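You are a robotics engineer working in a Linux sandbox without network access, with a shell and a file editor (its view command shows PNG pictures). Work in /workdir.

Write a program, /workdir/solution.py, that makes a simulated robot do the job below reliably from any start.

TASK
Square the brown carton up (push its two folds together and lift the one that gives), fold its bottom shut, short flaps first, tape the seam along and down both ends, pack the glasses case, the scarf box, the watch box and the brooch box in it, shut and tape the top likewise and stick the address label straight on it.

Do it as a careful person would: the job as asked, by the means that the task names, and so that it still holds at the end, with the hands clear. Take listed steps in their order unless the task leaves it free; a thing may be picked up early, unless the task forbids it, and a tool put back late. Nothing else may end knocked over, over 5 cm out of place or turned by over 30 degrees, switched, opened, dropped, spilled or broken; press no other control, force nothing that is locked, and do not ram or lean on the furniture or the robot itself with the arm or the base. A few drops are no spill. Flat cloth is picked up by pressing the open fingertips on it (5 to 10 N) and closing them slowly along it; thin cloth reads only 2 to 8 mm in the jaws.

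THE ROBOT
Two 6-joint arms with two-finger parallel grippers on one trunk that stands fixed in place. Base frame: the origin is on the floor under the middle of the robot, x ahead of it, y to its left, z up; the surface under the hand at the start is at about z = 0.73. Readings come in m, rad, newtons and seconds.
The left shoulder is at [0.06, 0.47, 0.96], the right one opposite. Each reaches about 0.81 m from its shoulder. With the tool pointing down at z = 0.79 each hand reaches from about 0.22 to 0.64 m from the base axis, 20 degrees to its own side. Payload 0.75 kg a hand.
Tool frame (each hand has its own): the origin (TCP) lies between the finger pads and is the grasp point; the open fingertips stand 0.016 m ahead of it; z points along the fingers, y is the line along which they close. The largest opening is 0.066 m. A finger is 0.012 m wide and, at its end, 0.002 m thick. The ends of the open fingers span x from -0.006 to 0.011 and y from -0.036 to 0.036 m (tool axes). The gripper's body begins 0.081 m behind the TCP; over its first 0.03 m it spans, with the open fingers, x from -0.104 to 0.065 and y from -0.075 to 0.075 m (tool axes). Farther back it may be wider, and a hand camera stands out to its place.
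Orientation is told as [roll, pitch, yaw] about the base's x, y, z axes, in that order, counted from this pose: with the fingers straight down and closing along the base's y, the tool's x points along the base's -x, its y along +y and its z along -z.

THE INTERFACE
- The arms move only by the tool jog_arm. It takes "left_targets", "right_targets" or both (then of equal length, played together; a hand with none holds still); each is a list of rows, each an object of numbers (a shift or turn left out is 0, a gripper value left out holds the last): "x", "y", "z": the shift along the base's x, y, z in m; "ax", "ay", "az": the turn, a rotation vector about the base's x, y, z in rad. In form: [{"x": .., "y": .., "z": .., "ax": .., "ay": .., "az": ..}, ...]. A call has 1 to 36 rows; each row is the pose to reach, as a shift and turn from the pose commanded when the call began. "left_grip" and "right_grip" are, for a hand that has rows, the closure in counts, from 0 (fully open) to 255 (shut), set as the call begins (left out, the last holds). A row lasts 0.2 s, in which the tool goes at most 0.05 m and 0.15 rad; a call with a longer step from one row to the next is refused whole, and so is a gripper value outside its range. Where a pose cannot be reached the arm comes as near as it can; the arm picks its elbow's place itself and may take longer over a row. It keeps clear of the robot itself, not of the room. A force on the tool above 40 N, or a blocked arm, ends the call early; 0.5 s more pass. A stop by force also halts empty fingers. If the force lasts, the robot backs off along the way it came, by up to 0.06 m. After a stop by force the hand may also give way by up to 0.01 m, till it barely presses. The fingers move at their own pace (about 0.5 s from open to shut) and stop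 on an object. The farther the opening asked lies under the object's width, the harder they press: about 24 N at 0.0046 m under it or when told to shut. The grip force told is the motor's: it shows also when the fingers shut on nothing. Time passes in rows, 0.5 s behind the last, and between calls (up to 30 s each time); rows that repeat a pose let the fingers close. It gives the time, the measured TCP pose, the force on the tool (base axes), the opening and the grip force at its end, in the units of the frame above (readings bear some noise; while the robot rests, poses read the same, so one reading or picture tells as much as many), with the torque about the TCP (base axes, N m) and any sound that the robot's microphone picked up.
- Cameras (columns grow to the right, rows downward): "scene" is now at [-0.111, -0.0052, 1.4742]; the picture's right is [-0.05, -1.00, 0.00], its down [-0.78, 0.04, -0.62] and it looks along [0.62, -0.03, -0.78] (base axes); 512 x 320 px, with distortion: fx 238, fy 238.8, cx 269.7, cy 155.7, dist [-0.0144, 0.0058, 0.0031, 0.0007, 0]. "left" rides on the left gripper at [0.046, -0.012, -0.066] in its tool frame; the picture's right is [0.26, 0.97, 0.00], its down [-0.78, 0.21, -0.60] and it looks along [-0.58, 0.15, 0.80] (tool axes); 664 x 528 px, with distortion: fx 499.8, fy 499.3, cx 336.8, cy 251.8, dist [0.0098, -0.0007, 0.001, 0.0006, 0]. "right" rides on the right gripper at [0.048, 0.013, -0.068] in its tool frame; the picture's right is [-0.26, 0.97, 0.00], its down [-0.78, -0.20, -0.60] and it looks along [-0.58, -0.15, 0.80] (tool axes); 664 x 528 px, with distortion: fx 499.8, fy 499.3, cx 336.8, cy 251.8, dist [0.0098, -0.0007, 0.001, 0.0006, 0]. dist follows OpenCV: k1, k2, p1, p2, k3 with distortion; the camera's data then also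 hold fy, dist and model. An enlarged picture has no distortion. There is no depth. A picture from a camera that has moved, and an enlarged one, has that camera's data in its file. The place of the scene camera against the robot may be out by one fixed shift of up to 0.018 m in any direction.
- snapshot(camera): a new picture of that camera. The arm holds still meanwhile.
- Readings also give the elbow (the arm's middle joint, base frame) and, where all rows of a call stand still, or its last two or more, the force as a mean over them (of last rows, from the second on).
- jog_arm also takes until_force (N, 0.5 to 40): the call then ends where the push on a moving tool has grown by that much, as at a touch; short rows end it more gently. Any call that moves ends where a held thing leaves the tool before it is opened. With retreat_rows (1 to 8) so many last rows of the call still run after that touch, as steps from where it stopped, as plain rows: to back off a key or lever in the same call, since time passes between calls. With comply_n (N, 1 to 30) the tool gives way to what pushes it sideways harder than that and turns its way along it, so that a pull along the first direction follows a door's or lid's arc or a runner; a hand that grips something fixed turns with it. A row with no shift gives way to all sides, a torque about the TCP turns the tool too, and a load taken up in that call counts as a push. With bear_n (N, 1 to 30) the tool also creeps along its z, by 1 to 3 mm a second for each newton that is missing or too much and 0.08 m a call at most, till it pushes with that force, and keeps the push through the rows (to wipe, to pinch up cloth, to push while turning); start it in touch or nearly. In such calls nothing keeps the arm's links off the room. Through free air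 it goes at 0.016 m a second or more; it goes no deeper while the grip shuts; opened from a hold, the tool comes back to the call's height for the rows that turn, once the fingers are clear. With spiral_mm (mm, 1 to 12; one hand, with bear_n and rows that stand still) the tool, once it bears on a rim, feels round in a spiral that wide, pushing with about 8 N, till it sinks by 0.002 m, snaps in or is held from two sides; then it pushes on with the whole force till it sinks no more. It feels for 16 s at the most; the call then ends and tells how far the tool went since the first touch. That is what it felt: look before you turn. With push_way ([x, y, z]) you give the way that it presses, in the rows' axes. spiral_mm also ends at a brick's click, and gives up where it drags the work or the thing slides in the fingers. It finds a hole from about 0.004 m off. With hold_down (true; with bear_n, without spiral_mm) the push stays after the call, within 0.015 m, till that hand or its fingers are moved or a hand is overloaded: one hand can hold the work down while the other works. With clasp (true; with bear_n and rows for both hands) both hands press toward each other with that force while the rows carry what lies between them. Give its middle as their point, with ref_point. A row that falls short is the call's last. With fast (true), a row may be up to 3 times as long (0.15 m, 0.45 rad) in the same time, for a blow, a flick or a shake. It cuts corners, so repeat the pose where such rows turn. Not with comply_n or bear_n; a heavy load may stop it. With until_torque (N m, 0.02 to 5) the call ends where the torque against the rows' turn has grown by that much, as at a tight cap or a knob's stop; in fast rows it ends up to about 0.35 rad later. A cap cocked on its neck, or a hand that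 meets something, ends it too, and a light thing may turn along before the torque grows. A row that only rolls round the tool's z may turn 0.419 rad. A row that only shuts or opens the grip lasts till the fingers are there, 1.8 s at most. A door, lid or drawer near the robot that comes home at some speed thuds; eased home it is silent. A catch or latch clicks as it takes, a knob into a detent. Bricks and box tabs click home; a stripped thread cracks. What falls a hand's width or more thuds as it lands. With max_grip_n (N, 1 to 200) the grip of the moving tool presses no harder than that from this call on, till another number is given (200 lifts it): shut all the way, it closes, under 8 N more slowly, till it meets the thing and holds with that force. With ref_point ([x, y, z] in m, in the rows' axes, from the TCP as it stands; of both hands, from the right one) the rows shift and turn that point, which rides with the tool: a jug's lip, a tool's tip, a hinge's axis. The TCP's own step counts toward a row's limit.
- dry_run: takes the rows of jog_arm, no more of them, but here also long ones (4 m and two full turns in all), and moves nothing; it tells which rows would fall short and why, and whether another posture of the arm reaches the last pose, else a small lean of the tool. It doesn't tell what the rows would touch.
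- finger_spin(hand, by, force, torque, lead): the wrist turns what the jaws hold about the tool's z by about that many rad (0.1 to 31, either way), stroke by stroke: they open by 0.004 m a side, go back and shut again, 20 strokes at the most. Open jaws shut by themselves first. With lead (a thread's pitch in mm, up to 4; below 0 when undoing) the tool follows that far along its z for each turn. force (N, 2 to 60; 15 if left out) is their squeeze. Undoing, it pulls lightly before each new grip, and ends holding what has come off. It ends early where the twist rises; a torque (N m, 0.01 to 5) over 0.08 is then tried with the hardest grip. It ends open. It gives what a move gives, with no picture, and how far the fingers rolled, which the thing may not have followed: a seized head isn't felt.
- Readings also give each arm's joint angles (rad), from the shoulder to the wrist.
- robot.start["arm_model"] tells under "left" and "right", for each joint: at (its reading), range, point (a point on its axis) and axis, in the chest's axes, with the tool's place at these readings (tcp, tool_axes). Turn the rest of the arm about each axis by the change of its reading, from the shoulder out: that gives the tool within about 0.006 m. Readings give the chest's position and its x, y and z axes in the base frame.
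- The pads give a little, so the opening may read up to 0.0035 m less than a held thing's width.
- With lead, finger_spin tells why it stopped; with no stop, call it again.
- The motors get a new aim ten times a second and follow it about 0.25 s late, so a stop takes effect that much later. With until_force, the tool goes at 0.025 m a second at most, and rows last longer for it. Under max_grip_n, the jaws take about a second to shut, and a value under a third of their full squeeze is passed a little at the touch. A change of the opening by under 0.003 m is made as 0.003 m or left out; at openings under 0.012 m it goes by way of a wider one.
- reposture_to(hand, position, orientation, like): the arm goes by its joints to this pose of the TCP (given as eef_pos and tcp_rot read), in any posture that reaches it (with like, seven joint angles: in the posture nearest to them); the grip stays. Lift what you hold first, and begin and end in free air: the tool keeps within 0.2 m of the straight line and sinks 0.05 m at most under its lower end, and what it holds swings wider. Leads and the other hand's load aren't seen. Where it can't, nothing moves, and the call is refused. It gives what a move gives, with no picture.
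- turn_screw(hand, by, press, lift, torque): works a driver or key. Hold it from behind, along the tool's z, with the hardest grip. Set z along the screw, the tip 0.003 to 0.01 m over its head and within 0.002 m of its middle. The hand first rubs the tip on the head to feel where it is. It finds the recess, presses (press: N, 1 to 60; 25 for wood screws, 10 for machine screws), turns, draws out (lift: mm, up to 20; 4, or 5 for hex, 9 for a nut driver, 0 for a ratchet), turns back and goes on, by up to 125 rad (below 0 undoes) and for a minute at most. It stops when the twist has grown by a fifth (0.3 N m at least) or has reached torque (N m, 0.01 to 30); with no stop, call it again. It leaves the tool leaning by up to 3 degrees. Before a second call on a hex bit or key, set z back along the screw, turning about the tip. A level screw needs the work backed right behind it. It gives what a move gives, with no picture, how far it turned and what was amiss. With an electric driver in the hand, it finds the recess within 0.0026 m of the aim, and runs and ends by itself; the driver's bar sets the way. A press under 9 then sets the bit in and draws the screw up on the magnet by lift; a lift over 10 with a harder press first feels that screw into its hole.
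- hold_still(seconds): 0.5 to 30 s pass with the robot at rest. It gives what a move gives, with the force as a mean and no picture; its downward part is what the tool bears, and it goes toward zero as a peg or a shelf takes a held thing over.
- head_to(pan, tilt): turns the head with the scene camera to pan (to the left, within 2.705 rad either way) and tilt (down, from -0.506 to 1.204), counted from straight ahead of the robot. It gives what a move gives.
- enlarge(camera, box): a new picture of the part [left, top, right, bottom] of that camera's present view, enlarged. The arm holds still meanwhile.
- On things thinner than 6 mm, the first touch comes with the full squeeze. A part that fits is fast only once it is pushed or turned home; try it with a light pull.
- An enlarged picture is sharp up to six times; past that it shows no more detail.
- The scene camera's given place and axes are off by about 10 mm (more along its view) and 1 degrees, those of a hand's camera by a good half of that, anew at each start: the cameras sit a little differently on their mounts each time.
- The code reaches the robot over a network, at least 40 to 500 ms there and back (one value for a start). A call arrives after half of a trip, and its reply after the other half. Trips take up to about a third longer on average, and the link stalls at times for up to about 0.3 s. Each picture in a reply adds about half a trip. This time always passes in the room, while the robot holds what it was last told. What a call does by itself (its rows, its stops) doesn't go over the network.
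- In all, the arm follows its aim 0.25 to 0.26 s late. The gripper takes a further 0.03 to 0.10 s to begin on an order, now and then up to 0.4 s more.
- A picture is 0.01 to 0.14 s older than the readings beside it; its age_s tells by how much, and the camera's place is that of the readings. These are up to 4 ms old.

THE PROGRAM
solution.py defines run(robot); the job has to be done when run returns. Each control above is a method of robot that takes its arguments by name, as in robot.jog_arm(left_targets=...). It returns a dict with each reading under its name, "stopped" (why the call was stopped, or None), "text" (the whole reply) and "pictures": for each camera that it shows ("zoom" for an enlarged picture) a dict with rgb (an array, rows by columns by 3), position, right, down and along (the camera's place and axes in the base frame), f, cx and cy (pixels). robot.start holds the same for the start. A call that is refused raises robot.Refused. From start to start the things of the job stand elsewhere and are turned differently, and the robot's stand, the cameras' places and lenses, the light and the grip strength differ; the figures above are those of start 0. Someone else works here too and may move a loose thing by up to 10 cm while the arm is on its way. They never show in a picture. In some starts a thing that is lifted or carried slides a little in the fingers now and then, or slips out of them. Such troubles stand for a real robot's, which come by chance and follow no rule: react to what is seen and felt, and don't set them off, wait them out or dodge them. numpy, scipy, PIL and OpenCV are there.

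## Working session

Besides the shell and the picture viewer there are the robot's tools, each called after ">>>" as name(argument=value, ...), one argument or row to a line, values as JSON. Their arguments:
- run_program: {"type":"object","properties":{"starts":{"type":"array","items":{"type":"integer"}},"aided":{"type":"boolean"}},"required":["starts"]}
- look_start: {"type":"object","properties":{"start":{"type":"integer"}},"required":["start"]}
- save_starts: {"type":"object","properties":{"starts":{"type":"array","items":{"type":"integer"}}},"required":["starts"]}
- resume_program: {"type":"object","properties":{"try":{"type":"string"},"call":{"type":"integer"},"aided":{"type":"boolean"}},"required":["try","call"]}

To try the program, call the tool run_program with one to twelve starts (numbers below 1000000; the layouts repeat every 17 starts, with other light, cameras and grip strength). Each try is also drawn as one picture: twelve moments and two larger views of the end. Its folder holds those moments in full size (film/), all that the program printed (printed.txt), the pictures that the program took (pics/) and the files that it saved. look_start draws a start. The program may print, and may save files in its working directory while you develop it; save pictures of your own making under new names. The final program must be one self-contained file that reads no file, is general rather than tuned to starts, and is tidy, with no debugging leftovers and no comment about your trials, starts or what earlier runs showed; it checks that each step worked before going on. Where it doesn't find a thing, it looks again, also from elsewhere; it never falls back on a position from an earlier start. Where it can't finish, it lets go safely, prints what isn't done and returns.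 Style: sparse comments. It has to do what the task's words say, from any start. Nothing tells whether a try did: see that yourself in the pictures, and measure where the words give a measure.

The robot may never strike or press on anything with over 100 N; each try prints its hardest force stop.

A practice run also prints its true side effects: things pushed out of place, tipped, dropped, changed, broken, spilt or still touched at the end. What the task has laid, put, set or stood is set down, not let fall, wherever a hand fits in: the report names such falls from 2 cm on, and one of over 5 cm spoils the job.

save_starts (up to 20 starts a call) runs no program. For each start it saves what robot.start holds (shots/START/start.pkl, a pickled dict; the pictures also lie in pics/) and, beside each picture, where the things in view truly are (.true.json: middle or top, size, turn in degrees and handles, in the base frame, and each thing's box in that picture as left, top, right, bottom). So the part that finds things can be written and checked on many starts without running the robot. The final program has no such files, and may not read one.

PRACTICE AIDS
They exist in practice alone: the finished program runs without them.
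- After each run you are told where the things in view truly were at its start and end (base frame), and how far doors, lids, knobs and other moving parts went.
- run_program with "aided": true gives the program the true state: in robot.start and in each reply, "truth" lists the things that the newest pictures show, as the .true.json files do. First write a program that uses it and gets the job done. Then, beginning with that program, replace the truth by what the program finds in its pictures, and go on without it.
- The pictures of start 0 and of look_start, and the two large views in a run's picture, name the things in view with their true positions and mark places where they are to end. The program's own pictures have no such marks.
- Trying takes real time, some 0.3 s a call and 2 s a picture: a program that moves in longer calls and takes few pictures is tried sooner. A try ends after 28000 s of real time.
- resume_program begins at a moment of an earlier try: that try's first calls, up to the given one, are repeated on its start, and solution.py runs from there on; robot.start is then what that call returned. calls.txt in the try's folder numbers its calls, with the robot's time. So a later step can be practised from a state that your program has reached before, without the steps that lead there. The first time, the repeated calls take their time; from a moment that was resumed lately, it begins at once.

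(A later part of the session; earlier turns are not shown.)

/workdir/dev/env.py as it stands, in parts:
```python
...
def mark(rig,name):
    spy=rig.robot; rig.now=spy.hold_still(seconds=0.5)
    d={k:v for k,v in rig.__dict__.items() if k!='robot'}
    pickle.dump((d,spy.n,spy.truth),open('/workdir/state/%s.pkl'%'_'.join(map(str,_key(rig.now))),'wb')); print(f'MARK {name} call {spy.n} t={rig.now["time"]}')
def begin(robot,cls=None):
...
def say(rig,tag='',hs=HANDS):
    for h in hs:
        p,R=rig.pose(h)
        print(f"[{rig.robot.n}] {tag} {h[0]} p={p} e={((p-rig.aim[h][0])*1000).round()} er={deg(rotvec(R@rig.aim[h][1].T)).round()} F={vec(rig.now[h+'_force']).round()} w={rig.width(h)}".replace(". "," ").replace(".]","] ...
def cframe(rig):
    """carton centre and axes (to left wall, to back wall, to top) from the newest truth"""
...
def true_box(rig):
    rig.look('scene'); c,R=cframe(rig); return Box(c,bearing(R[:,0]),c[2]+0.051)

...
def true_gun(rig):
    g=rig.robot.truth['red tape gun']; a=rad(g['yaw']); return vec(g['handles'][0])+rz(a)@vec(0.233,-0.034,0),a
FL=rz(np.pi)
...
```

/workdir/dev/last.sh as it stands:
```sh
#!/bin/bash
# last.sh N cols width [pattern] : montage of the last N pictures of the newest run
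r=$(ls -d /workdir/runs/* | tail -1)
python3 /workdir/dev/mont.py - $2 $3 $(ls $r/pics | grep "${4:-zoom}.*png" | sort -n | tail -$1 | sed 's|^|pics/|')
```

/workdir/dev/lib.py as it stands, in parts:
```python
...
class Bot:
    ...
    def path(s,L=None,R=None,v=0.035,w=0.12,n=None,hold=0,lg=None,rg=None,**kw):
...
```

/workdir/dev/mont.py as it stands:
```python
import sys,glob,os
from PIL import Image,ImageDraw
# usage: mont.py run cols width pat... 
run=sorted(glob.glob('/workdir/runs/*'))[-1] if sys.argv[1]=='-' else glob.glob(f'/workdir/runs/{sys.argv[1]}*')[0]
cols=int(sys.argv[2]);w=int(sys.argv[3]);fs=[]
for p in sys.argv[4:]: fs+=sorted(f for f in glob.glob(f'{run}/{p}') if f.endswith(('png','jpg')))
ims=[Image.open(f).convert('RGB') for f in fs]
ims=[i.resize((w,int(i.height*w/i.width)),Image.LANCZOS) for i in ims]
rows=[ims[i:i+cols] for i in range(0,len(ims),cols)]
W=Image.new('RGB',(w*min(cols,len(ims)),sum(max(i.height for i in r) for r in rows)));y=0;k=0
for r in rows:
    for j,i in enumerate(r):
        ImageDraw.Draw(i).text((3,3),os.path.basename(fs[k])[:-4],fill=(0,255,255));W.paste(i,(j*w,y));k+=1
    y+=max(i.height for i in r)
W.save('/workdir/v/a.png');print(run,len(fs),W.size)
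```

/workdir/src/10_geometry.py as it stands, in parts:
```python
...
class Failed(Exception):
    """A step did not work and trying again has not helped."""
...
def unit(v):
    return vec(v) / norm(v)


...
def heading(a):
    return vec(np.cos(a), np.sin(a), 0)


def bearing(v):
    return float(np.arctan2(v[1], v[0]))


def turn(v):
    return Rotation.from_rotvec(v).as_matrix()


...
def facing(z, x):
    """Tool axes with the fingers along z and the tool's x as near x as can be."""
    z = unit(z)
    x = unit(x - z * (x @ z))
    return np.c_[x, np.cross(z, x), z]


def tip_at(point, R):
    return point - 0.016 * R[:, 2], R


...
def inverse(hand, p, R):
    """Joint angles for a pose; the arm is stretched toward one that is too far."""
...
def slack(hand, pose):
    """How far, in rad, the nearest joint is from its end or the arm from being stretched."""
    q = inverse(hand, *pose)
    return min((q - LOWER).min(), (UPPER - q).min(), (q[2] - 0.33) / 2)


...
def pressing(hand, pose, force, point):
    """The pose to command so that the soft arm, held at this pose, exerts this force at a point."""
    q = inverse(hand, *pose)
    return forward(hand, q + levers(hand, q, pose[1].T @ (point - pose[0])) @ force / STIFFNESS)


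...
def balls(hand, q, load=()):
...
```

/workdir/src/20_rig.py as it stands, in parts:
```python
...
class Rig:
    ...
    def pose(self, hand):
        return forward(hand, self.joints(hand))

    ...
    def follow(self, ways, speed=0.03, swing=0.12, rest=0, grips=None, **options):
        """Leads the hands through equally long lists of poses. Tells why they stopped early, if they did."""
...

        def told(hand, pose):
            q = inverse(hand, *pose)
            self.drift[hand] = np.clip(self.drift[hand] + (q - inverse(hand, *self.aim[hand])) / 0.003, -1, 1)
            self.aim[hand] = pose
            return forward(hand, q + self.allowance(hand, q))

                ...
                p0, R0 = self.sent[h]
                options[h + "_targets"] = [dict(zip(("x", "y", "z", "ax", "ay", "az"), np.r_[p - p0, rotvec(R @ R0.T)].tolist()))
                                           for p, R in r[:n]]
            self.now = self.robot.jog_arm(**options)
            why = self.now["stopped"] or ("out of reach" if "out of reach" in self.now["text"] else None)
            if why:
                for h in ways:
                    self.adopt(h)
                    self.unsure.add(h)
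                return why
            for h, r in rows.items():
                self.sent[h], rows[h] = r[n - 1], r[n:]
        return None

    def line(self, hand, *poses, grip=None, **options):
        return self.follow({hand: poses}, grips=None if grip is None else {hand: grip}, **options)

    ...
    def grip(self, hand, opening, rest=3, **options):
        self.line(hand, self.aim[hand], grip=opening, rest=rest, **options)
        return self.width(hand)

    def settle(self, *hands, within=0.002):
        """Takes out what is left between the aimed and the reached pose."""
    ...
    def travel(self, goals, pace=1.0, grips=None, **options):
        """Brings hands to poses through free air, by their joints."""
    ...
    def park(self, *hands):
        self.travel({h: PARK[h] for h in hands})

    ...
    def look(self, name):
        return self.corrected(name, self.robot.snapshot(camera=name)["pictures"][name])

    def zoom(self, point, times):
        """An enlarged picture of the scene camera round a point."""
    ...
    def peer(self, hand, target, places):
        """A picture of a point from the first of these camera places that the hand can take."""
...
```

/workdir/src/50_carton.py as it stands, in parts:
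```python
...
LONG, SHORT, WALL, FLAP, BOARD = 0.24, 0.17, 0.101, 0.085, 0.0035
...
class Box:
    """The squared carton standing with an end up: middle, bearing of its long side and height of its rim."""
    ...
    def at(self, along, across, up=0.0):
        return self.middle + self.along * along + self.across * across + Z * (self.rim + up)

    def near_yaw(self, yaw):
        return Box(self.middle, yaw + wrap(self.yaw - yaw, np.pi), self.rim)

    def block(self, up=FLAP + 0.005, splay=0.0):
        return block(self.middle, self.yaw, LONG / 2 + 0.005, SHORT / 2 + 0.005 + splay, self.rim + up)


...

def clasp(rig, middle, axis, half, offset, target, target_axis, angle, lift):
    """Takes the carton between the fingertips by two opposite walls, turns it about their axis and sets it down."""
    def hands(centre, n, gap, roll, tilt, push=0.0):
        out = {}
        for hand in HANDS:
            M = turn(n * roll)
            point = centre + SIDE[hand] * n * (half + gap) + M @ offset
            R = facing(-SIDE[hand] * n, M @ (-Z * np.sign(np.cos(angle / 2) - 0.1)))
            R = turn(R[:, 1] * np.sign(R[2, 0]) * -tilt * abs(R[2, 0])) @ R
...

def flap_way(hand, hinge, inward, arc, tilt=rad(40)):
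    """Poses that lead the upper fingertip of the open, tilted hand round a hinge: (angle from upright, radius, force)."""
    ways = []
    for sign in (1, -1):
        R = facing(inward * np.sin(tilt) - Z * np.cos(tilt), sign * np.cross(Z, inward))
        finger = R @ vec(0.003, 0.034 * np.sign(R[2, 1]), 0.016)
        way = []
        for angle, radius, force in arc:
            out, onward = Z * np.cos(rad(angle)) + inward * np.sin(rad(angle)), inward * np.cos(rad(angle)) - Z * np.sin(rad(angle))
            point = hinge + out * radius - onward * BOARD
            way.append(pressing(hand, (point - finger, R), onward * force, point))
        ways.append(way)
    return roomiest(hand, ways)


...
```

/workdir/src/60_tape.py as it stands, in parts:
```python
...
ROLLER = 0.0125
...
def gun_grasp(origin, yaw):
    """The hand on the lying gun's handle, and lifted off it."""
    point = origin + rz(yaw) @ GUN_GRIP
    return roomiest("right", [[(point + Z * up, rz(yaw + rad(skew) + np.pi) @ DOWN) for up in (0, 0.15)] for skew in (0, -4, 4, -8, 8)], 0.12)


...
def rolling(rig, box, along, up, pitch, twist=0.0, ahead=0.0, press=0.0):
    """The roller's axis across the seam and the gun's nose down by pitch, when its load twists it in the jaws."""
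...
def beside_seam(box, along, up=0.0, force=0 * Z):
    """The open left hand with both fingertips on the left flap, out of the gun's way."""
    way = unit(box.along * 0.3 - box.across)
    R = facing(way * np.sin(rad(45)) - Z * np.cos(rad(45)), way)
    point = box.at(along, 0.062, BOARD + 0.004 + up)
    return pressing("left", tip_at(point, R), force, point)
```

View /workdir/runs/043_start1/film.png

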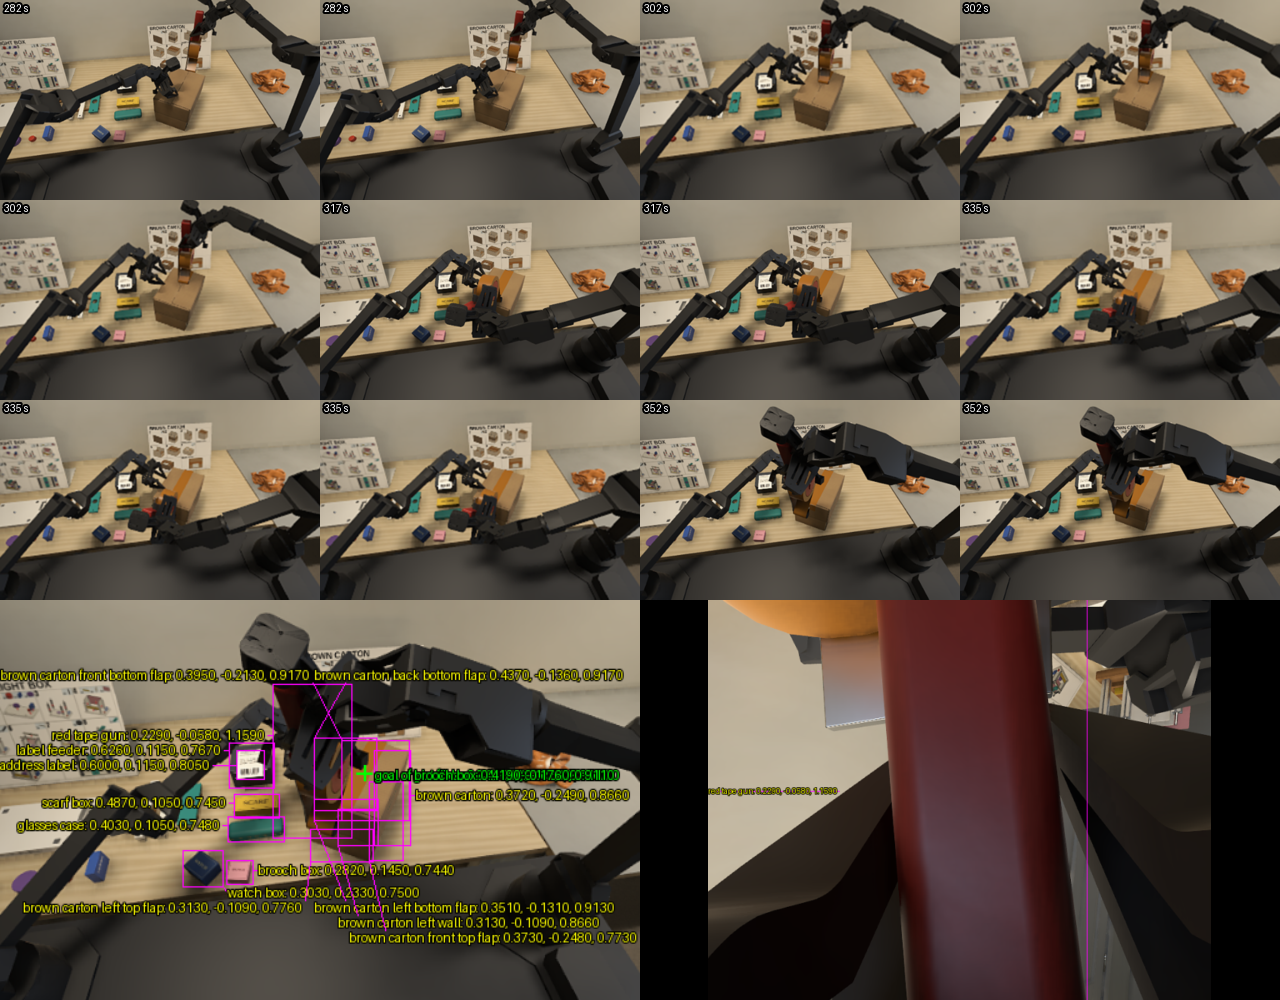

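```bash
cd /workdir && cat >> src/60_tape.py <<'EOF'


def put_gun_back(rig, origin, yaw):
    """Sets the sunken nose down first and lays the handle down round it."""
    (p, R), above = gun_grasp(origin, yaw)
    nose = origin + rz(yaw) @ vec(0.005, 0, -0.029)
    way = [(nose + turn(heading(yaw + np.pi / 2) * rad(a)) @ (p - nose), R) for a in (45, 35, 25, 15, 7, 0)]
    rig.go("right", (way[0][0] + Z * 0.04, R), pace=0.6)
    rig.line("right", way[0], speed=0.01)
    rig.note("nose")
    rig.weight["right"] = 0.0, np.zeros(3)
    rig.line("right", *way[1:], speed=0.01, rest=1)
    rig.note("laid")
    rig.grip("right", 0.05)
    rig.load["right"] = ()
    rig.line("right", (p + Z * 0.08, R), speed=0.02)
EOF
cat > dev/step.py <<'EOF'
from env import *
import json
def run(robot):
    rig=begin(robot); rig.verbose=1
    box0=true_box(rig).near_yaw(0); box=Box(box0.at(0,.008),box0.yaw,box0.rim)
    E=LONG/2+BOARD+ROLLER; T=BOARD+ROLLER
    def step(tag,*ks,speed=0.008):
        why=rig.line('right',*[rolling(rig,box,*k) for k in ks],speed=speed,swing=0.06,rest=1)
        if why: raise Failed(why)
    step('cut',(-E,-.055,50,-2,4,1))
    step('cut',(-E-.04,-.05,50,0,0,0),(-E-.05,.06,50,0,0,0),speed=.015)
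    rig.line('left',beside_seam(box,0,0.06))
    rig.blocks['box']=box0.block(0.005); rig.blocks['clutter'][5]=0.80
    rig.park('left')
    g=[t for t in json.load(open('/workdir/shots/1/pics/000_scene.true.json'))['things'] if t['name']=='red tape gun'][0]
    a=rad(g['yaw']); o=vec(g['handles'][0])+rz(a)@vec(0.233,-0.034,0); print(g)
    Rig.note=lambda rig,tag:(rig.zoom(vec(.5,-.5,.8),2.5),print(tag,rig.robot.fresh.get('red tape gun')),say(rig,'',['right']))
    put_gun_back(rig,o,a)
    rig.note('back')
    mark(rig,'gun back')
    rig.zoom(box0.at(0,0,0),4.5)
    rig.peer('right',box0.at(LONG/2,0,-0.03),[box0.at(LONG/2+d,c,u) for d,c,u in((.12,-.06,.1),(.1,-.1,.1),(.08,-.12,.12))])
    rig.peer('right',box0.at(-LONG/2,0,-0.03),[box0.at(-LONG/2-d,c,u) for d,c,u in((.12,-.06,.1),(.1,-.1,.1),(.08,-.12,.12))])
    rig.peer('right',box0.at(0,0,0),[box0.at(0,c,u) for c,u in((-.1,.22),(-.15,.2))])
EOF
ls shots/1 shots/1/pics
```

```text
shots/1:
pics
start.pkl

shots/1/pics:
000_left.json
000_left.png
000_left.true.json
000_right.json
000_right.png
000_right.true.json
000_scene.json
000_scene.png
000_scene.true.json
```

>>> resume_program(
  try="043_start1",
  call=156,
  aided=true,
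)

```text
start 1: the program ran to its end; ended at 392 s after 23 calls; force stops 0; side effects: none; picture: runs/044_start1/film.png
truly, at the start (base frame, m): brown carton middle [0.437, -0.145, 0.732], turned -90.0 degrees; glasses case middle [0.403, 0.105, 0.748], turned -89.0 degrees; brown carton inside top [0.392, -0.145, 0.818], turned -90.0 degrees; scarf box middle [0.487, 0.105, 0.745], turned -92.0 degrees; watch box middle [0.303, 0.233, 0.75], turned -132.0 degrees; brooch box middle [0.282, 0.145, 0.744], turned -100.0 degrees; address label middle [0.6, 0.115, 0.805], turned -90.0 degrees; brown carton back bottom flap middle [0.343, -0.315, 0.742], turned to 0.0 degrees (shut 90.0, open 0.0); brown carton back wall middle [0.437, -0.315, 0.742], turned to 178.0 degrees (shut 90.0, open 0.0); brown carton front bottom flap middle [0.343, -0.145, 0.732], turned to 0.0 degrees (shut 90.0, open 0.0); brown carton left bottom flap middle [0.347, -0.11, 0.739], turned to 0.0 degrees (shut 90.0, open 0.0); brown carton left wall middle [0.437, -0.11, 0.739], turned to 2.0 degrees (shut 90.0, open 0.0); brown carton back top flap middle [0.531, -0.315, 0.742], turned to 0.0 degrees (shut 90.0, open 0.0); brown carton front top flap middle [0.531, -0.145, 0.732], turned to 0.0 degrees (shut 90.0, open 0.0); brown carton left top flap middle [0.527, -0.11, 0.739], turned to 0.0 degrees (shut 90.0, open 0.0); red tape gun middle [0.451, -0.566, 0.759], turned 10.0 degrees
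truly, at the end (base frame, m): brown carton middle [0.37, -0.246, 0.866], turned -33.0 degrees; glasses case middle [0.403, 0.105, 0.748], turned -89.0 degrees; brown carton inside top [0.417, -0.173, 0.911], turned -33.0 degrees; scarf box middle [0.487, 0.105, 0.745], turned -92.0 degrees; watch box middle [0.303, 0.233, 0.75], turned -132.0 degrees; brooch box middle [0.282, 0.145, 0.744], turned -100.0 degrees; address label middle [0.6, 0.115, 0.805], turned -90.0 degrees; brown carton front bottom flap middle [0.394, -0.21, 0.917], turned to 90.2 degrees (shut 90.0, open 0.0); brown carton right bottom flap middle [0.48, -0.215, 0.913], turned to 90.1 degrees (shut 90.0, open 0.0); brown carton back bottom flap middle [0.435, -0.133, 0.917], turned to 90.3 degrees (shut 90.0, open 0.0); brown carton left bottom flap middle [0.349, -0.127, 0.913], turned to 90.0 degrees (shut 90.0, open 0.0); brown carton right wall middle [0.517, -0.237, 0.866], turned to 92.1 degrees (shut 90.0, open 0.0); brown carton left wall middle [0.312, -0.105, 0.866], turned to 92.1 degrees (shut 90.0, open 0.0); brown carton back wall middle [0.459, -0.096, 0.866], turned to 87.9 degrees (shut 90.0, open 0.0); battery pack middle [0.342, 0.49, 0.753], turned -86.0 degrees; brown carton front top flap middle [0.371, -0.245, 0.773], turned to 1.4 degrees (shut 90.0, open 0.0)
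truly, parts that move: brown carton back bottom flap turns from 90 (shut) to 0 (open) degrees: 0 at the start, 0 to 90.3 on the way, 90.3 at the end; brown carton back wall turns from 90 (shut) to 0 (open) degrees: 178 at the start, 87.9 to 178 on the way, 87.9 at the end; brown carton front bottom flap turns from 90 (shut) to 0 (open) degrees: 0 at the start, 0 to 90.2 on the way, 90.2 at the end; brown carton left bottom flap turns from 90 (shut) to 0 (open) degrees: 0 at the start, 0 to 90.1 on the way, 90 at the end; brown carton left wall turns from 90 (shut) to 0 (open) degrees: 2 at the start, 2 to 92.1 on the way, 92.1 at the end; brown carton back top flap turns from 90 (shut) to 0 (open) degrees: 0 at the start, 0 to 4 on the way, 1.6 at the end; brown carton front top flap turns from 90 (shut) to 0 (open) degrees: 0 at the start, 0 to 3.4 on the way, 1.4 at the end; brown carton left top flap turns from 90 (shut) to 0 (open) degrees: 0 at the start, 0 to 0 on the way, 0 at the end
resumed, mismatch 0.4
   [159]>> heard: snap
{'name': 'red tape gun', 'centre': [0.451, -0.566, 0.759], 'size': [0.307, 0.125, 0.058], 'yaw': 10.0, 'tilt': 0, 'foot_top_z': [0.73, 0.788], 'handles': [[0.362, -0.599, 0.759]], 'box': [369, 72, 426, 143]}
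nose {'name': 'red tape gun', 'centre': [0.528, -0.56, 0.855], 'size': [0.307, 0.125, 0.058], 'yaw': 4.0, 'tilt': 44, 'foot_top_z': [0.724, 0.986], 'handles': [[0.463, -0.581, 0.921]]}
[165] r p=[ 0.473 -0.58  0.884] e=[ 1 -0 0] er=[ 0 -0 -1] F=[ 1 -0 -2] w=0.0216
laid {'name': 'red tape gun', 'centre': [0.457, -0.569, 0.761], 'size': [0.307, 0.125, 0.058], 'yaw': 9.0, 'tilt': 2, 'foot_top_z': [0.728, 0.793], 'handles': [[0.368, -0.601, 0.762]]}
[167] r p=[ 0.401 -0.594 0.75 ] e=[-0 -1 0] er=[ 0 -0 -1] F=[ 0 -2 2] w=0.0198
back {'name': 'red tape gun', 'centre': [0.457, -0.57, 0.759], 'size': [0.307, 0.125, 0.058], 'yaw': 10.0, 'tilt': 0, 'foot_top_z': [0.73, 0.788], 'handles': [[0.368, -0.603, 0.759]]}
[170] r p=[ 0.4  -0.592 0.827] e=[-1 -0 -3] er=[ 0 1 -0] F=[-0 -0 -2] w=0.0498
MARK gun back call 171 t=371.2
```

```bash
cd /workdir && ls runs/044*/pics | grep png; dev/last.sh 7 3 500 "\(zoom\|right\)"
```

```text
199_scene.png
208_zoom.png
210_zoom.png
213_zoom.png
215_zoom.png
218_right.png
221_right.png
223_right.png
/workdir/runs/044_start1 7 (1500, 1106)
```

View /workdir/v/a.png

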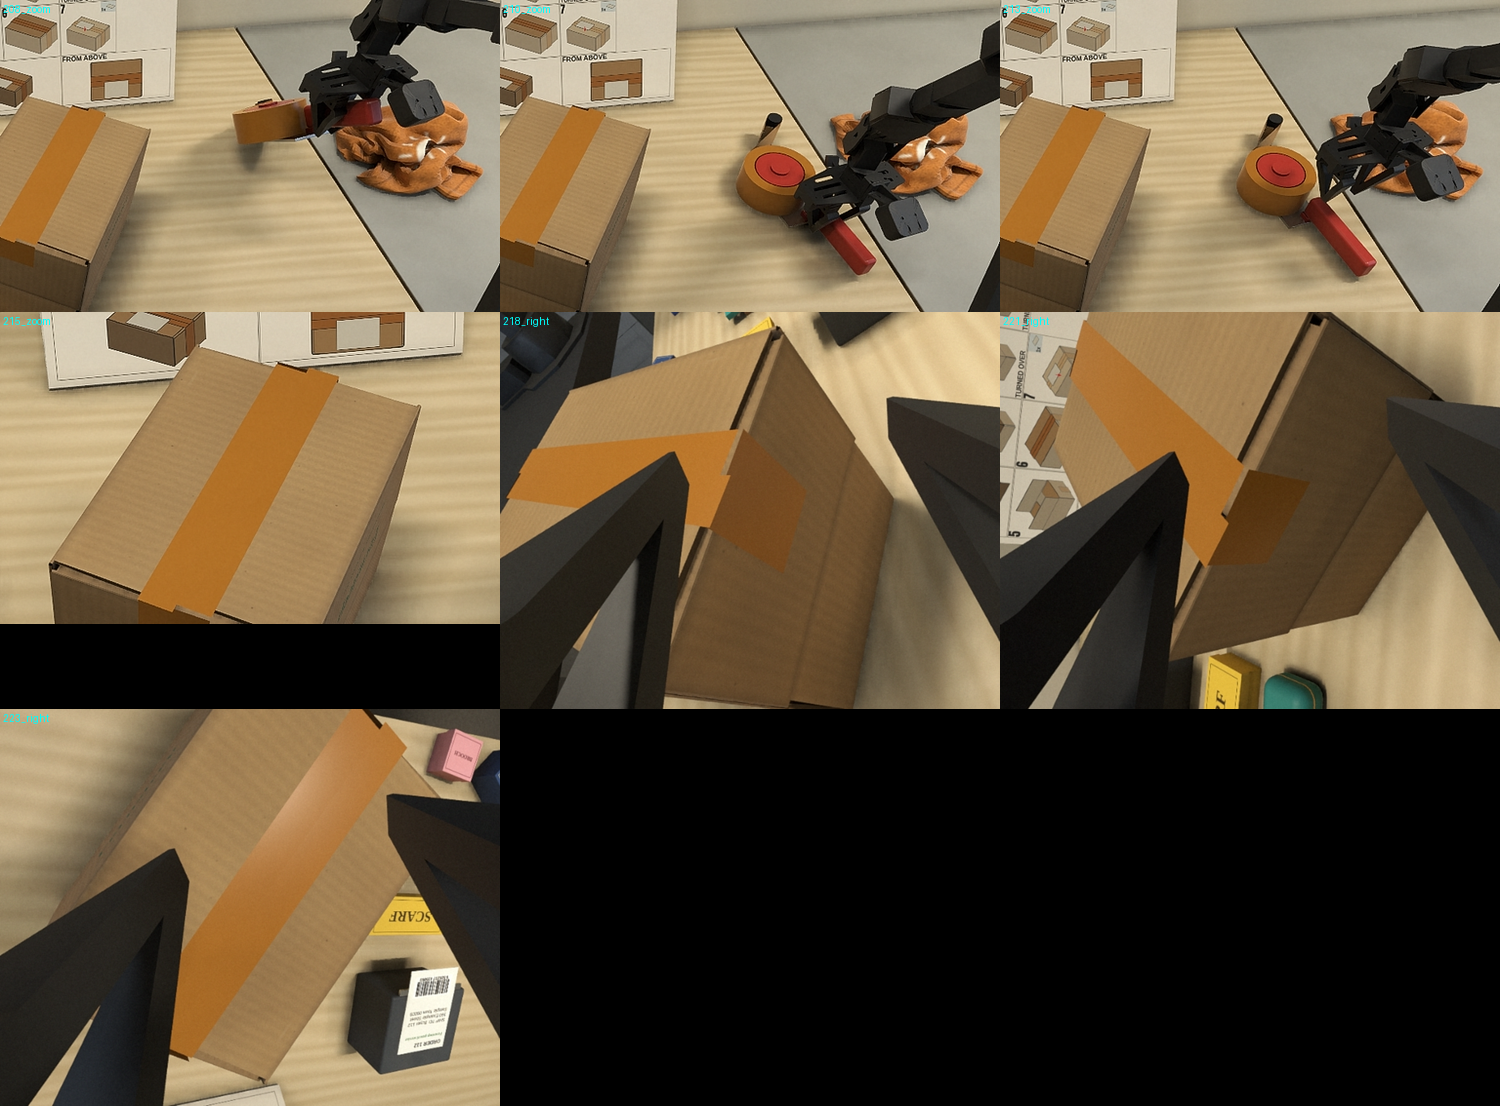

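```bash
cd /workdir
cat > dev/t1.py <<'EOF'
import sys; sys.path.insert(0,'/workdir/dev')
from env import *
def hands(centre,n,half,offset,gap,roll,tilt,x0):
    out={}
    for hand in HANDS:
        M=turn(n*roll); point=centre+SIDE[hand]*n*(half+gap)+M@offset
        R=facing(-SIDE[hand]*n,M@(Z*x0))
        R=turn(R[:,1]*-tilt*R[2,0])@R
        out[hand]=tip_at(point,R)
    return out
for ty in (-5,-20,-32):
  for ang in (180,-180):
    a=heading(rad(58)); b=heading(rad(90+ty)); m=vec(.415,-.173,.866); T=vec(.42,-.21,.784); top=vec(.42,-.21,.92)
    st=[hands(m,a,.0885,-Z*.02,0,0,rad(38),1)]
    for t in np.linspace(0,1,19)[1:]:
        s=min(1,.3+2*t); st.append(hands(m+(top-m)*s,unit(a+(b-a)*s),.0885,-Z*.02,0,rad(ang)*t,rad(38),1))
    st.append(hands(T,b,.0885,-Z*.02,0,rad(ang),rad(38),1))
    for h in HANDS:
        q=vec([inverse(h,*s[h]) for s in st]); B=[balls(h,x) for x in q]
        print(ty,ang,h,'slack',round(min(slack(h,s[h]) for s in st),2),'jump',abs(np.diff(q,axis=0)).max().round(2),'low',min((b[0][0,:,2]-b[1])[8:].min() for b in B).round(3),q[0].round(1),q[9].round(1),q[-1].round(1))
EOF
python3 dev/t1.py
```

```text
-5 180 left slack -0.16 jump 5.75 low 0.798 [0.7 1.3 0.2 0.9 1.5 1.7] [0.8 0.9 1.2 2.  1.  2.4] [ 0.8  1.1  0.9  1.   0.8 -1.4]
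-5 180 right slack -0.02 jump 5.94 low 0.798 [0.3 0.1 2.6 2.1 0.6 0.5] [-0.1  0.5  2.2  1.5  1.6  2. ] [ 0.   0.5  2.2  1.3  1.  -2.5]
-5 -180 left slack -0.14 jump 0.45 low 0.798 [0.7 1.3 0.2 0.9 1.5 1.7] [ 0.7  1.   1.   1.9  1.  -0.6] [ 0.8  1.1  0.9  1.   0.8 -1.4]
-5 -180 right slack 0.45 jump 0.45 low 0.798 [0.3 0.1 2.6 2.1 0.6 0.5] [-0.1  0.6  2.1  1.5  1.6 -1.1] [ 0.   0.5  2.2  1.3  1.  -2.5]
-20 180 left slack -0.22 jump 6.09 low 0.799 [0.7 1.3 0.2 0.9 1.5 1.7] [0.7 1.2 0.6 1.7 1.2 2.8] [ 0.8  1.4  0.2  0.9  1.2 -1.3]
-20 180 right slack 0.1 jump 5.87 low 0.798 [0.3 0.1 2.6 2.1 0.6 0.5] [-0.1  0.4  2.5  1.8  1.5  1.8] [ 0.1  0.4  2.4  1.7  0.8 -2.7]
-20 -180 left slack -0.22 jump 0.51 low 0.799 [0.7 1.3 0.2 0.9 1.5 1.7] [ 0.7  1.4  0.2  1.6  1.2 -0.1] [ 0.8  1.4  0.2  0.9  1.2 -1.3]
-20 -180 right slack 0.38 jump 0.69 low 0.798 [0.3 0.1 2.6 2.1 0.6 0.5] [-0.1  0.4  2.4  1.8  1.5 -1.3] [ 0.1  0.4  2.4  1.7  0.8 -2.7]
-32 180 left slack -0.21 jump 6.1 low 0.8 [0.7 1.3 0.2 0.9 1.5 1.7] [0.7 1.4 0.2 1.6 1.4 3.1] [ 0.7  1.4  0.2  0.9  1.4 -1.5]
-32 180 right slack 0.03 jump 5.64 low 0.798 [0.3 0.1 2.6 2.1 0.6 0.5] [0.1 0.4 2.7 2.2 1.5 1.6] [ 0.2  0.3  2.6  2.1  0.8 -2.9]
-32 -180 left slack -0.21 jump 0.24 low 0.8 [0.7 1.3 0.2 0.9 1.5 1.7] [ 0.7  1.4  0.2  1.6  1.5 -0.1] [ 0.7  1.4  0.2  0.9  1.4 -1.5]
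-32 -180 right slack 0.2 jump 0.97 low 0.798 [0.3 0.1 2.6 2.1 0.6 0.5] [-0.   0.4  2.6  2.1  1.5 -1.4] [ 0.2  0.3  2.6  2.1  0.8 -2.9]
```

```bash
cd /workdir && python3 - <<'EOF'
import re
s=open('src/50_carton.py').read()
a=s.index('def clasp('); b=s.index('def flap_way(')
new='''def clasp(rig, middle, axis, half, offset, target, target_axis, angle, lift, tilt):
    """Takes the carton between the fingertips by two opposite walls, turns it about their axis and sets it down.

    The shut left hand is the pivot and the open right hand does the turning."""
    def hands(centre, n, gap, roll, push=0.0):
        M = turn(n * roll)
        R = facing(n, M @ (Z if abs(angle) > 2 else -Z))
        way = unit(heading(rad(-75)) - n)
        axes = {"left": facing(way * np.cos(rad(35)) - Z * np.sin(rad(35)), -Z), "right": turn(R[:, 1] * -tilt * R[2, 0]) @ R}
        out = {}
        for hand, R in axes.items():
            point, inward = centre + SIDE[hand] * n * (half + gap) + M @ offset, -SIDE[hand] * n
            corner = R @ vec(0.0025, 0, 0) + inward * 0.0075 * abs(inward @ R[:, 0])
            out[hand] = pressing(hand, tip_at(point - corner, R), inward * push, point)
        return out

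    def lead(steps, **options):
        return rig.follow({h: [s[h] for s in steps] for h in HANDS}, **options)

    push = 4.5
    rig.travel(hands(middle + Z * 0.04, axis, 0.035, 0), grips={"left": 0, "right": 0.05})
    lead([hands(middle, axis, 0.015, 0)], speed=0.02)
    rig.settle(*HANDS)
    lead([hands(middle, axis, 0, 0, push)], speed=0.008, rest=1)
    rig.note("clasped")
    top = vec(target[0], target[1], lift)
    steps = [hands(middle + Z * 0.03, axis, 0, 0, push)]
    for t in np.linspace(0, 1, 1 + int(abs(angle) / rad(10)))[1:]:
        s = min(1, 0.3 + 0.7 * abs(angle) * t / rad(30))
        steps.append(hands(middle + (top - middle) * s, unit(axis + (target_axis - axis) * min(1, 2 * t)), 0, angle * t, push))
    lead(steps, speed=0.02, swing=0.1, rest=1)
    rig.note("turned")
    lead([hands(target, target_axis, 0, angle, push)], speed=0.012, rest=1)
    rig.note("down")
    lead([hands(target, target_axis, 0.012, angle)], speed=0.01)
    lead([hands(target + Z * 0.04, target_axis, 0.05, angle)])


'''
s=s[:a]+new+s[b:]
s+='''

def splay_long_flaps(rig, box, angle=80, seconds=6):
    """Bends both long flaps outward, so that the hand fits between them."""
    box = box.near_yaw(0)
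    arc = [(22, 0.058, 0), (8, 0.056, 0)] + [(-a, 0.055, -2) for a in np.linspace(0, angle, 7)]
    ways = {h: flap_way(h, box.at(0.0, SIDE[h] * (SHORT / 2 + BOARD)), -SIDE[h] * box.across, arc, tilt)
            for h, tilt in (("left", rad(35)), ("right", rad(25)))}
    return ways
'''
open('src/50_carton.py','w').write(s)
EOF
cat > dev/step.py <<'EOF'
from env import *
def run(robot):
    rig=begin(robot); rig.verbose=1
    rig.park('right')
    box=true_box(rig).near_yaw(0)
    rig.blocks['box']=box.block(0.005)
    clasp(rig,box.at(0,0,-WALL/2),box.across,SHORT/2+BOARD,-Z*.02,vec(.42,-.21,TABLE+BOARD+WALL/2),heading(rad(85)),-np.pi,.925,rad(38))
    rig.blocks['box']=Box((.42,-.21),rad(-5),.835).block()
    rig.park(*HANDS)
    rig.note('over')
    mark(rig,'turned over')
EOF
```

```text
(no output)
```

>>> resume_program(
  try="044_start1",
  call=171,
  aided=true,
)

```text
start 1: the program ran to its end; ended at 410 s after 18 calls; force stops 3, the hardest at 56 N; side effects: none; picture: runs/045_start1/film.png
truly, at the start (base frame, m): brown carton middle [0.437, -0.145, 0.732], turned -90.0 degrees; glasses case middle [0.403, 0.105, 0.748], turned -89.0 degrees; brown carton inside top [0.392, -0.145, 0.818], turned -90.0 degrees; scarf box middle [0.487, 0.105, 0.745], turned -92.0 degrees; watch box middle [0.303, 0.233, 0.75], turned -132.0 degrees; brooch box middle [0.282, 0.145, 0.744], turned -100.0 degrees; address label middle [0.6, 0.115, 0.805], turned -90.0 degrees; brown carton back bottom flap middle [0.343, -0.315, 0.742], turned to 0.0 degrees (shut 90.0, open 0.0); brown carton back wall middle [0.437, -0.315, 0.742], turned to 178.0 degrees (shut 90.0, open 0.0); brown carton front bottom flap middle [0.343, -0.145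, 0.732], turned to 0.0 degrees (shut 90.0, open 0.0); brown carton left bottom flap middle [0.347, -0.11, 0.739], turned to 0.0 degrees (shut 90.0, open 0.0); brown carton left wall middle [0.437, -0.11, 0.739], turned to 2.0 degrees (shut 90.0, open 0.0); brown carton back top flap middle [0.531, -0.315, 0.742], turned to 0.0 degrees (shut 90.0, open 0.0); brown carton front top flap middle [0.531, -0.145, 0.732], turned to 0.0 degrees (shut 90.0, open 0.0); brown carton left top flap middle [0.527, -0.11, 0.739], turned to 0.0 degrees (shut 90.0, open 0.0); red tape gun middle [0.451, -0.566, 0.759], turned 10.0 degrees
truly, at the end (base frame, m): brown carton middle [0.362, -0.265, 0.866], turned -23.0 degrees; glasses case middle [0.331, 0.11, 0.748], turned -109.0 degrees; brown carton inside top [0.395, -0.185, 0.911], turned -23.0 degrees; scarf box middle [0.325, -0.011, 0.745], turned -147.0 degrees; watch box middle [0.303, 0.233, 0.75], turned -132.0 degrees; brooch box middle [0.282, 0.145, 0.744], turned -100.0 degrees; address label middle [0.6, 0.115, 0.805], turned -90.0 degrees; battery pack middle [0.342, 0.49, 0.753], turned -86.0 degrees; purple turntable middle [0.332, 0.655, 0.739], turned -90.0 degrees; red tape gun middle [0.457, -0.57, 0.759], turned 10.0 degrees; side rail middle [0.517, 0.512, 0.747], turned -90.0 degrees; side rail middle [0.517, 0.462, 0.747], turned -90.0 degrees; light bar middle [0.517, 0.411, 0.752], turned 0.0 degrees; bar rest middle [0.517, 0.4, 0.736], turned -90.0 degrees; light bar middle [0.517, 0.359, 0.752], turned 0.0 degrees; orange t-shirt middle [0.54, -0.809, 0.76], its own corners (two of the hem, then the upper outer ends) [[0.554, -0.843, 0.737], [0.557, -0.816, 0.731], [0.625, -0.751, 0.731], [0.439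, -0.837, 0.731]], the middle of its top edge [0.522, -0.765, 0.732], 21% lying open
truly, parts that move: brown carton back bottom flap turns from 90 (shut) to 0 (open) degrees: 0 at the start, 0 to 90.3 on the way, 90.3 at the end; brown carton back wall turns from 90 (shut) to 0 (open) degrees: 178 at the start, 87.9 to 178 on the way, 87.9 at the end; brown carton front bottom flap turns from 90 (shut) to 0 (open) degrees: 0 at the start, 0 to 90.2 on the way, 90.2 at the end; brown carton left bottom flap turns from 90 (shut) to 0 (open) degrees: 0 at the start, 0 to 90.1 on the way, 90 at the end; brown carton left wall turns from 90 (shut) to 0 (open) degrees: 2 at the start, 2 to 92.1 on the way, 92.1 at the end; brown carton back top flap turns from 90 (shut) to 0 (open) degrees: 0 at the start, 0 to 1.6 on the way, 1.4 at the end; brown carton front top flap turns from 90 (shut) to 0 (open) degrees: 0 at the start, 0 to 2.3 on the way, 1.4 at the end; brown carton left top flap turns from 90 (shut) to 0 (open) degrees: 0 at the start, 0 to 0 on the way, 0 at the end
resumed, mismatch 0.3
   [175]>> left hand out of reach, approached as far as the arm can: row 19 (row 19: joint 2 at its end (1 is at the shoulder); short by 0.024 m and 0.052 rad) | stopped in row 20 (left hand): the force on the t
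   [176]>> stopped in row 9 (left hand): the force on the tool passed its limit at 56 N (the readings are from after the stop); the commanded pose is now the measured one
   [177]>> stopped in row 15 (left hand): the force on the tool passed its limit at 45 N (the readings are from after the stop); the commanded pose is now the measured one
clasped: c=[ 0.415 -0.17   0.866] long=[-0.85  0.52  0.01] up=[-0.    0.01 -1.  ] wall ? B ? ? ? ? T 0 ? ? 2
[178] l p=[0.507 0.132 0.765] e=[0 0 0] er=[0 0 0] F=[-4 3 5] w=0.0
[178] r p=[ 0.231 -0.524 0.831] e=[0 0 0] er=[0 0 0] F=[-0 1 -4] w=0.0498
   [179]>> right hand out of reach, approached as far as the arm can: row 4 (row 4: the arm would meet the robot's body; short by 0.016 m and 0.035 rad)
turned: c=[ 0.414 -0.171  0.866] long=[-0.86  0.51  0.  ] up=[ 0.  0. -1.] wall ? B ? ? ? ? T ? ? 1 2
[180] l p=[0.491 0.13 0.767] e=[0 0 0] er=[0 0 0] F=[13 -5 29] w=0.0002
[180] r p=[ 0.217 -0.494 0.784] e=[0 0 0] er=[0 0 0] F=[ 1 -0 2] w=0.0498
   [181]>> left hand out of reach, approached as far as the arm can: row 14 (row 14: joint 4, 6 at its end (1 is at the shoulder); short by 0.005 m and 0.035 rad)
down: c=[ 0.393 -0.184  0.866] long=[-0.93  0.37  0.  ] up=[-0.  0. -1.] wall 92 B 90 ? 90 90 T 0 ? 1 1
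[182] l p=[ 0.41 -0.019 0.763] e=[0 0 0] er=[0 0 0] F=[-4 4 2] w=0.0
[182] r p=[ 0.331 -0.377 0.806] e=[0 0 0] er=[0 0 0] F=[-4 1 1] w=0.0498
   [183]>> left hand out of reach, approached as far as the arm can: row 1 (row 1: joint 4, 6 at its end (1 is at the shoulder); short by 0.023 m and 0.052 rad)
   [184]>> left hand out of reach, approached as far as the arm can: row 1 (row 1: joint 4, 6 at its end (1 is at the shoulder); short by 0.035 m and 0.07 rad)
over: c=[0. 0. 0.] long=[1. 0. 0.] up=[0. 0. 1.] wall ? B ? ? ? ? T ? ? ? ?
[188] l p=[0.32 0.5  1.021] e=[-0 -0 1] er=[-0 -0 0] F=[ 3 -0 1] w=0.0
[188] r p=[ 0.3 -0.64 1.02] e=[-0 -0 -0] er=[-0 -0 -0] F=[ 1 -1 -2] w=0.0498
MARK turned over call 189 t=409.7
```

```bash
cd /workdir && dev/last.sh 4 2 600
```

```text
/workdir/runs/045_start1 4 (1200, 750)
```

View /workdir/v/a.png

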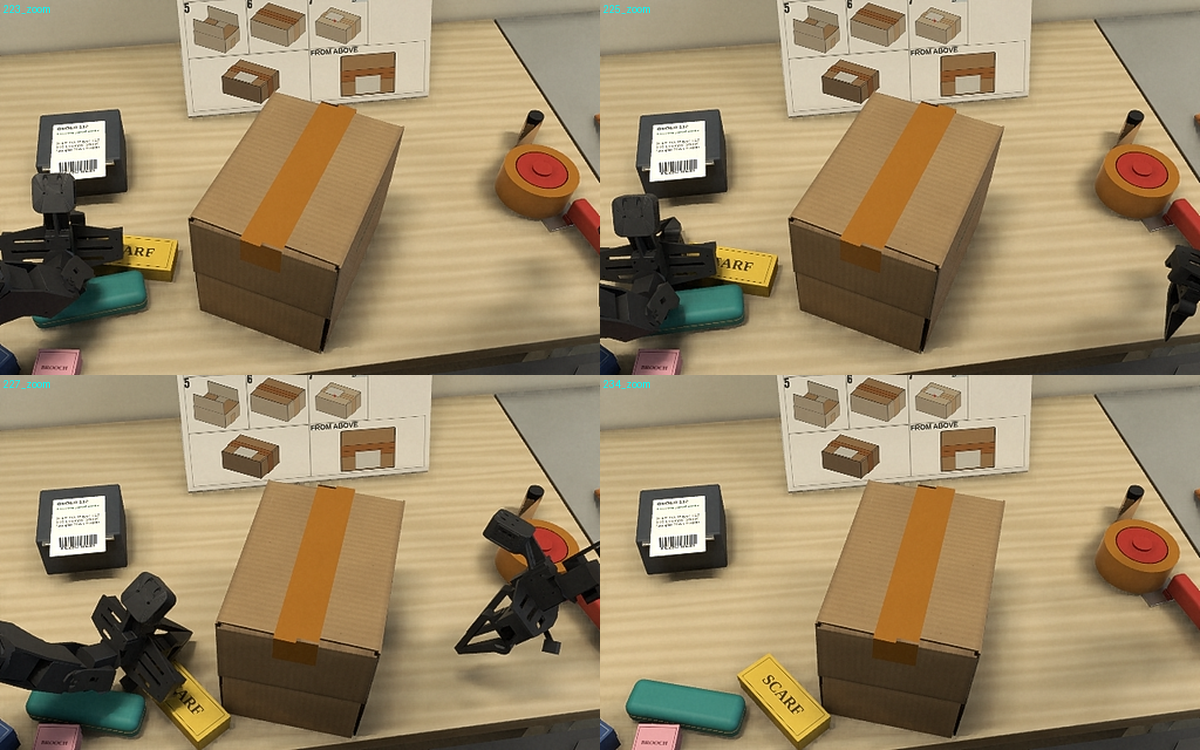

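```bash
cd /workdir && python3 - <<'EOF'
s=open('dev/env.py').read()
s=s.replace("""    rig.look('scene'); c,R=cframe(rig); return Box(c,bearing(R[:,0]),c[2]+0.051)""","""    rig.zoom(vec(.42,-.18,.85),3.2); c,R=cframe(rig)
    if not c.any(): raise Failed('no truth')
    return Box(c,bearing(R[:,0]),c[2]+0.051)""")
open('dev/env.py','w').write(s)
s=open('src/20_rig.py').read()
s=s.replace("""        def told(hand, pose):
            q = inverse(hand, *pose)
""","""        def told(hand, pose):
            q = inverse(hand, *pose)
            if slack(hand, pose) < -0.1:
                raise Failed(f"the {hand} hand cannot reach {pose[0].round(2)}")
""")
s=s.replace("""                    self.unsure.add(h)
                return why
""","""                    self.unsure.add(h)
                if "until_force" not in options:
                    raise Failed(why)
                return why
""")
open('src/20_rig.py','w').write(s)
EOF
```

```text
(no output)
```

>>> resume_program(
  try="044_start1",
  call=171,
  aided=true,
)

```text
start 1: the program ran to its end; ended at 379 s after 3 calls; force stops 0; side effects: none; picture: runs/046_start1/film.png
truly, at the start (base frame, m): brown carton middle [0.437, -0.145, 0.732], turned -90.0 degrees; glasses case middle [0.403, 0.105, 0.748], turned -89.0 degrees; brown carton inside top [0.392, -0.145, 0.818], turned -90.0 degrees; scarf box middle [0.487, 0.105, 0.745], turned -92.0 degrees; watch box middle [0.303, 0.233, 0.75], turned -132.0 degrees; brooch box middle [0.282, 0.145, 0.744], turned -100.0 degrees; address label middle [0.6, 0.115, 0.805], turned -90.0 degrees; brown carton back bottom flap middle [0.343, -0.315, 0.742], turned to 0.0 degrees (shut 90.0, open 0.0); brown carton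 back wall middle [0.437, -0.315, 0.742], turned to 178.0 degrees (shut 90.0, open 0.0); brown carton front bottom flap middle [0.343, -0.145, 0.732], turned to 0.0 degrees (shut 90.0, open 0.0); brown carton left bottom flap middle [0.347, -0.11, 0.739], turned to 0.0 degrees (shut 90.0, open 0.0); brown carton left wall middle [0.437, -0.11, 0.739], turned to 2.0 degrees (shut 90.0, open 0.0); brown carton back top flap middle [0.531, -0.315, 0.742], turned to 0.0 degrees (shut 90.0, open 0.0); brown carton front top flap middle [0.531, -0.145, 0.732], turned to 0.0 degrees (shut 90.0, open 0.0); brown carton left top flap middle [0.527, -0.11, 0.739], turned to 0.0 degrees (shut 90.0, open 0.0); red tape gun middle [0.451, -0.566, 0.759], turned 10.0 degrees
truly, at the end (base frame, m): brown carton middle [0.37, -0.246, 0.866], turned -33.0 degrees; glasses case middle [0.403, 0.105, 0.748], turned -89.0 degrees; brown carton inside top [0.417, -0.173, 0.911], turned -33.0 degrees; scarf box middle [0.487, 0.105, 0.745], turned -92.0 degrees; watch box middle [0.303, 0.233, 0.75], turned -132.0 degrees; brooch box middle [0.282, 0.145, 0.744], turned -100.0 degrees; address label middle [0.6, 0.115, 0.805], turned -90.0 degrees; battery pack middle [0.342, 0.49, 0.753], turned -86.0 degrees; purple turntable middle [0.332, 0.655, 0.739], turned -90.0 degrees; red tape gun middle [0.457, -0.57, 0.759], turned 10.0 degrees; side rail middle [0.517, 0.512, 0.747], turned -90.0 degrees; side rail middle [0.517, 0.462, 0.747], turned -90.0 degrees; light bar middle [0.517, 0.411, 0.752], turned 0.0 degrees; bar rest middle [0.517, 0.4, 0.736], turned -90.0 degrees; light bar middle [0.517, 0.359, 0.752], turned 0.0 degrees; orange t-shirt middle [0.54, -0.809, 0.76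], its own corners (two of the hem, then the upper outer ends) [[0.554, -0.843, 0.737], [0.557, -0.816, 0.731], [0.625, -0.751, 0.731], [0.439, -0.837, 0.731]], the middle of its top edge [0.522, -0.765, 0.732], 21% lying open
truly, parts that move: brown carton back bottom flap turns from 90 (shut) to 0 (open) degrees: 0 at the start, 0 to 0 on the way, 0 at the end; brown carton back wall turns from 90 (shut) to 0 (open) degrees: 178 at the start, 178 to 178 on the way, 178 at the end; brown carton front bottom flap turns from 90 (shut) to 0 (open) degrees: 0 at the start, 0 to 0 on the way, 0 at the end; brown carton left bottom flap turns from 90 (shut) to 0 (open) degrees: 0 at the start, 0 to 0 on the way, 0 at the end; brown carton left wall turns from 90 (shut) to 0 (open) degrees: 2 at the start, 2 to 2 on the way, 2 at the end; brown carton back top flap turns from 90 (shut) to 0 (open) degrees: 0 at the start, 0 to 0 on the way, 0 at the end; brown carton front top flap turns from 90 (shut) to 0 (open) degrees: 0 at the start, 0 to 1.4 on the way, 1.4 at the end; brown carton left top flap turns from 90 (shut) to 0 (open) degrees: 0 at the start, 0 to 0 on the way, 0 at the end
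resumed, mismatch 0.3
FAILED no truth
```

```bash
cd /workdir && dev/last.sh 4 2 600
```

```text
/workdir/runs/046_start1 1 (600, 375)
```

View /workdir/v/a.png

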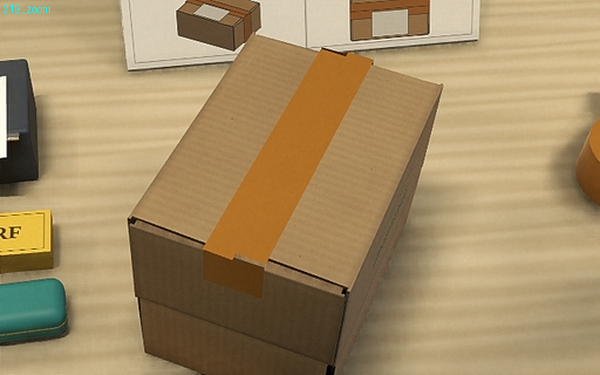

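```bash
cd /workdir && python3 - <<'EOF'
s=open('dev/env.py').read()
s=s.replace("""    if not c.any(): raise Failed('no truth')
""","""    if not c.any():
        F=rig.robot.fresh; t=F['brown carton']; i=F['brown carton inside']; i=vec(i.get('top') or i['centre']); f=vec(t['centre']); a=rad(t['yaw'])
        n=heading(a+np.pi/2); return Box(f+n*np.sign(n@(i-f))*.0867,a,f[2]+0.051)
""")
open('dev/env.py','w').write(s)
EOF
```

```text
(no output)
```

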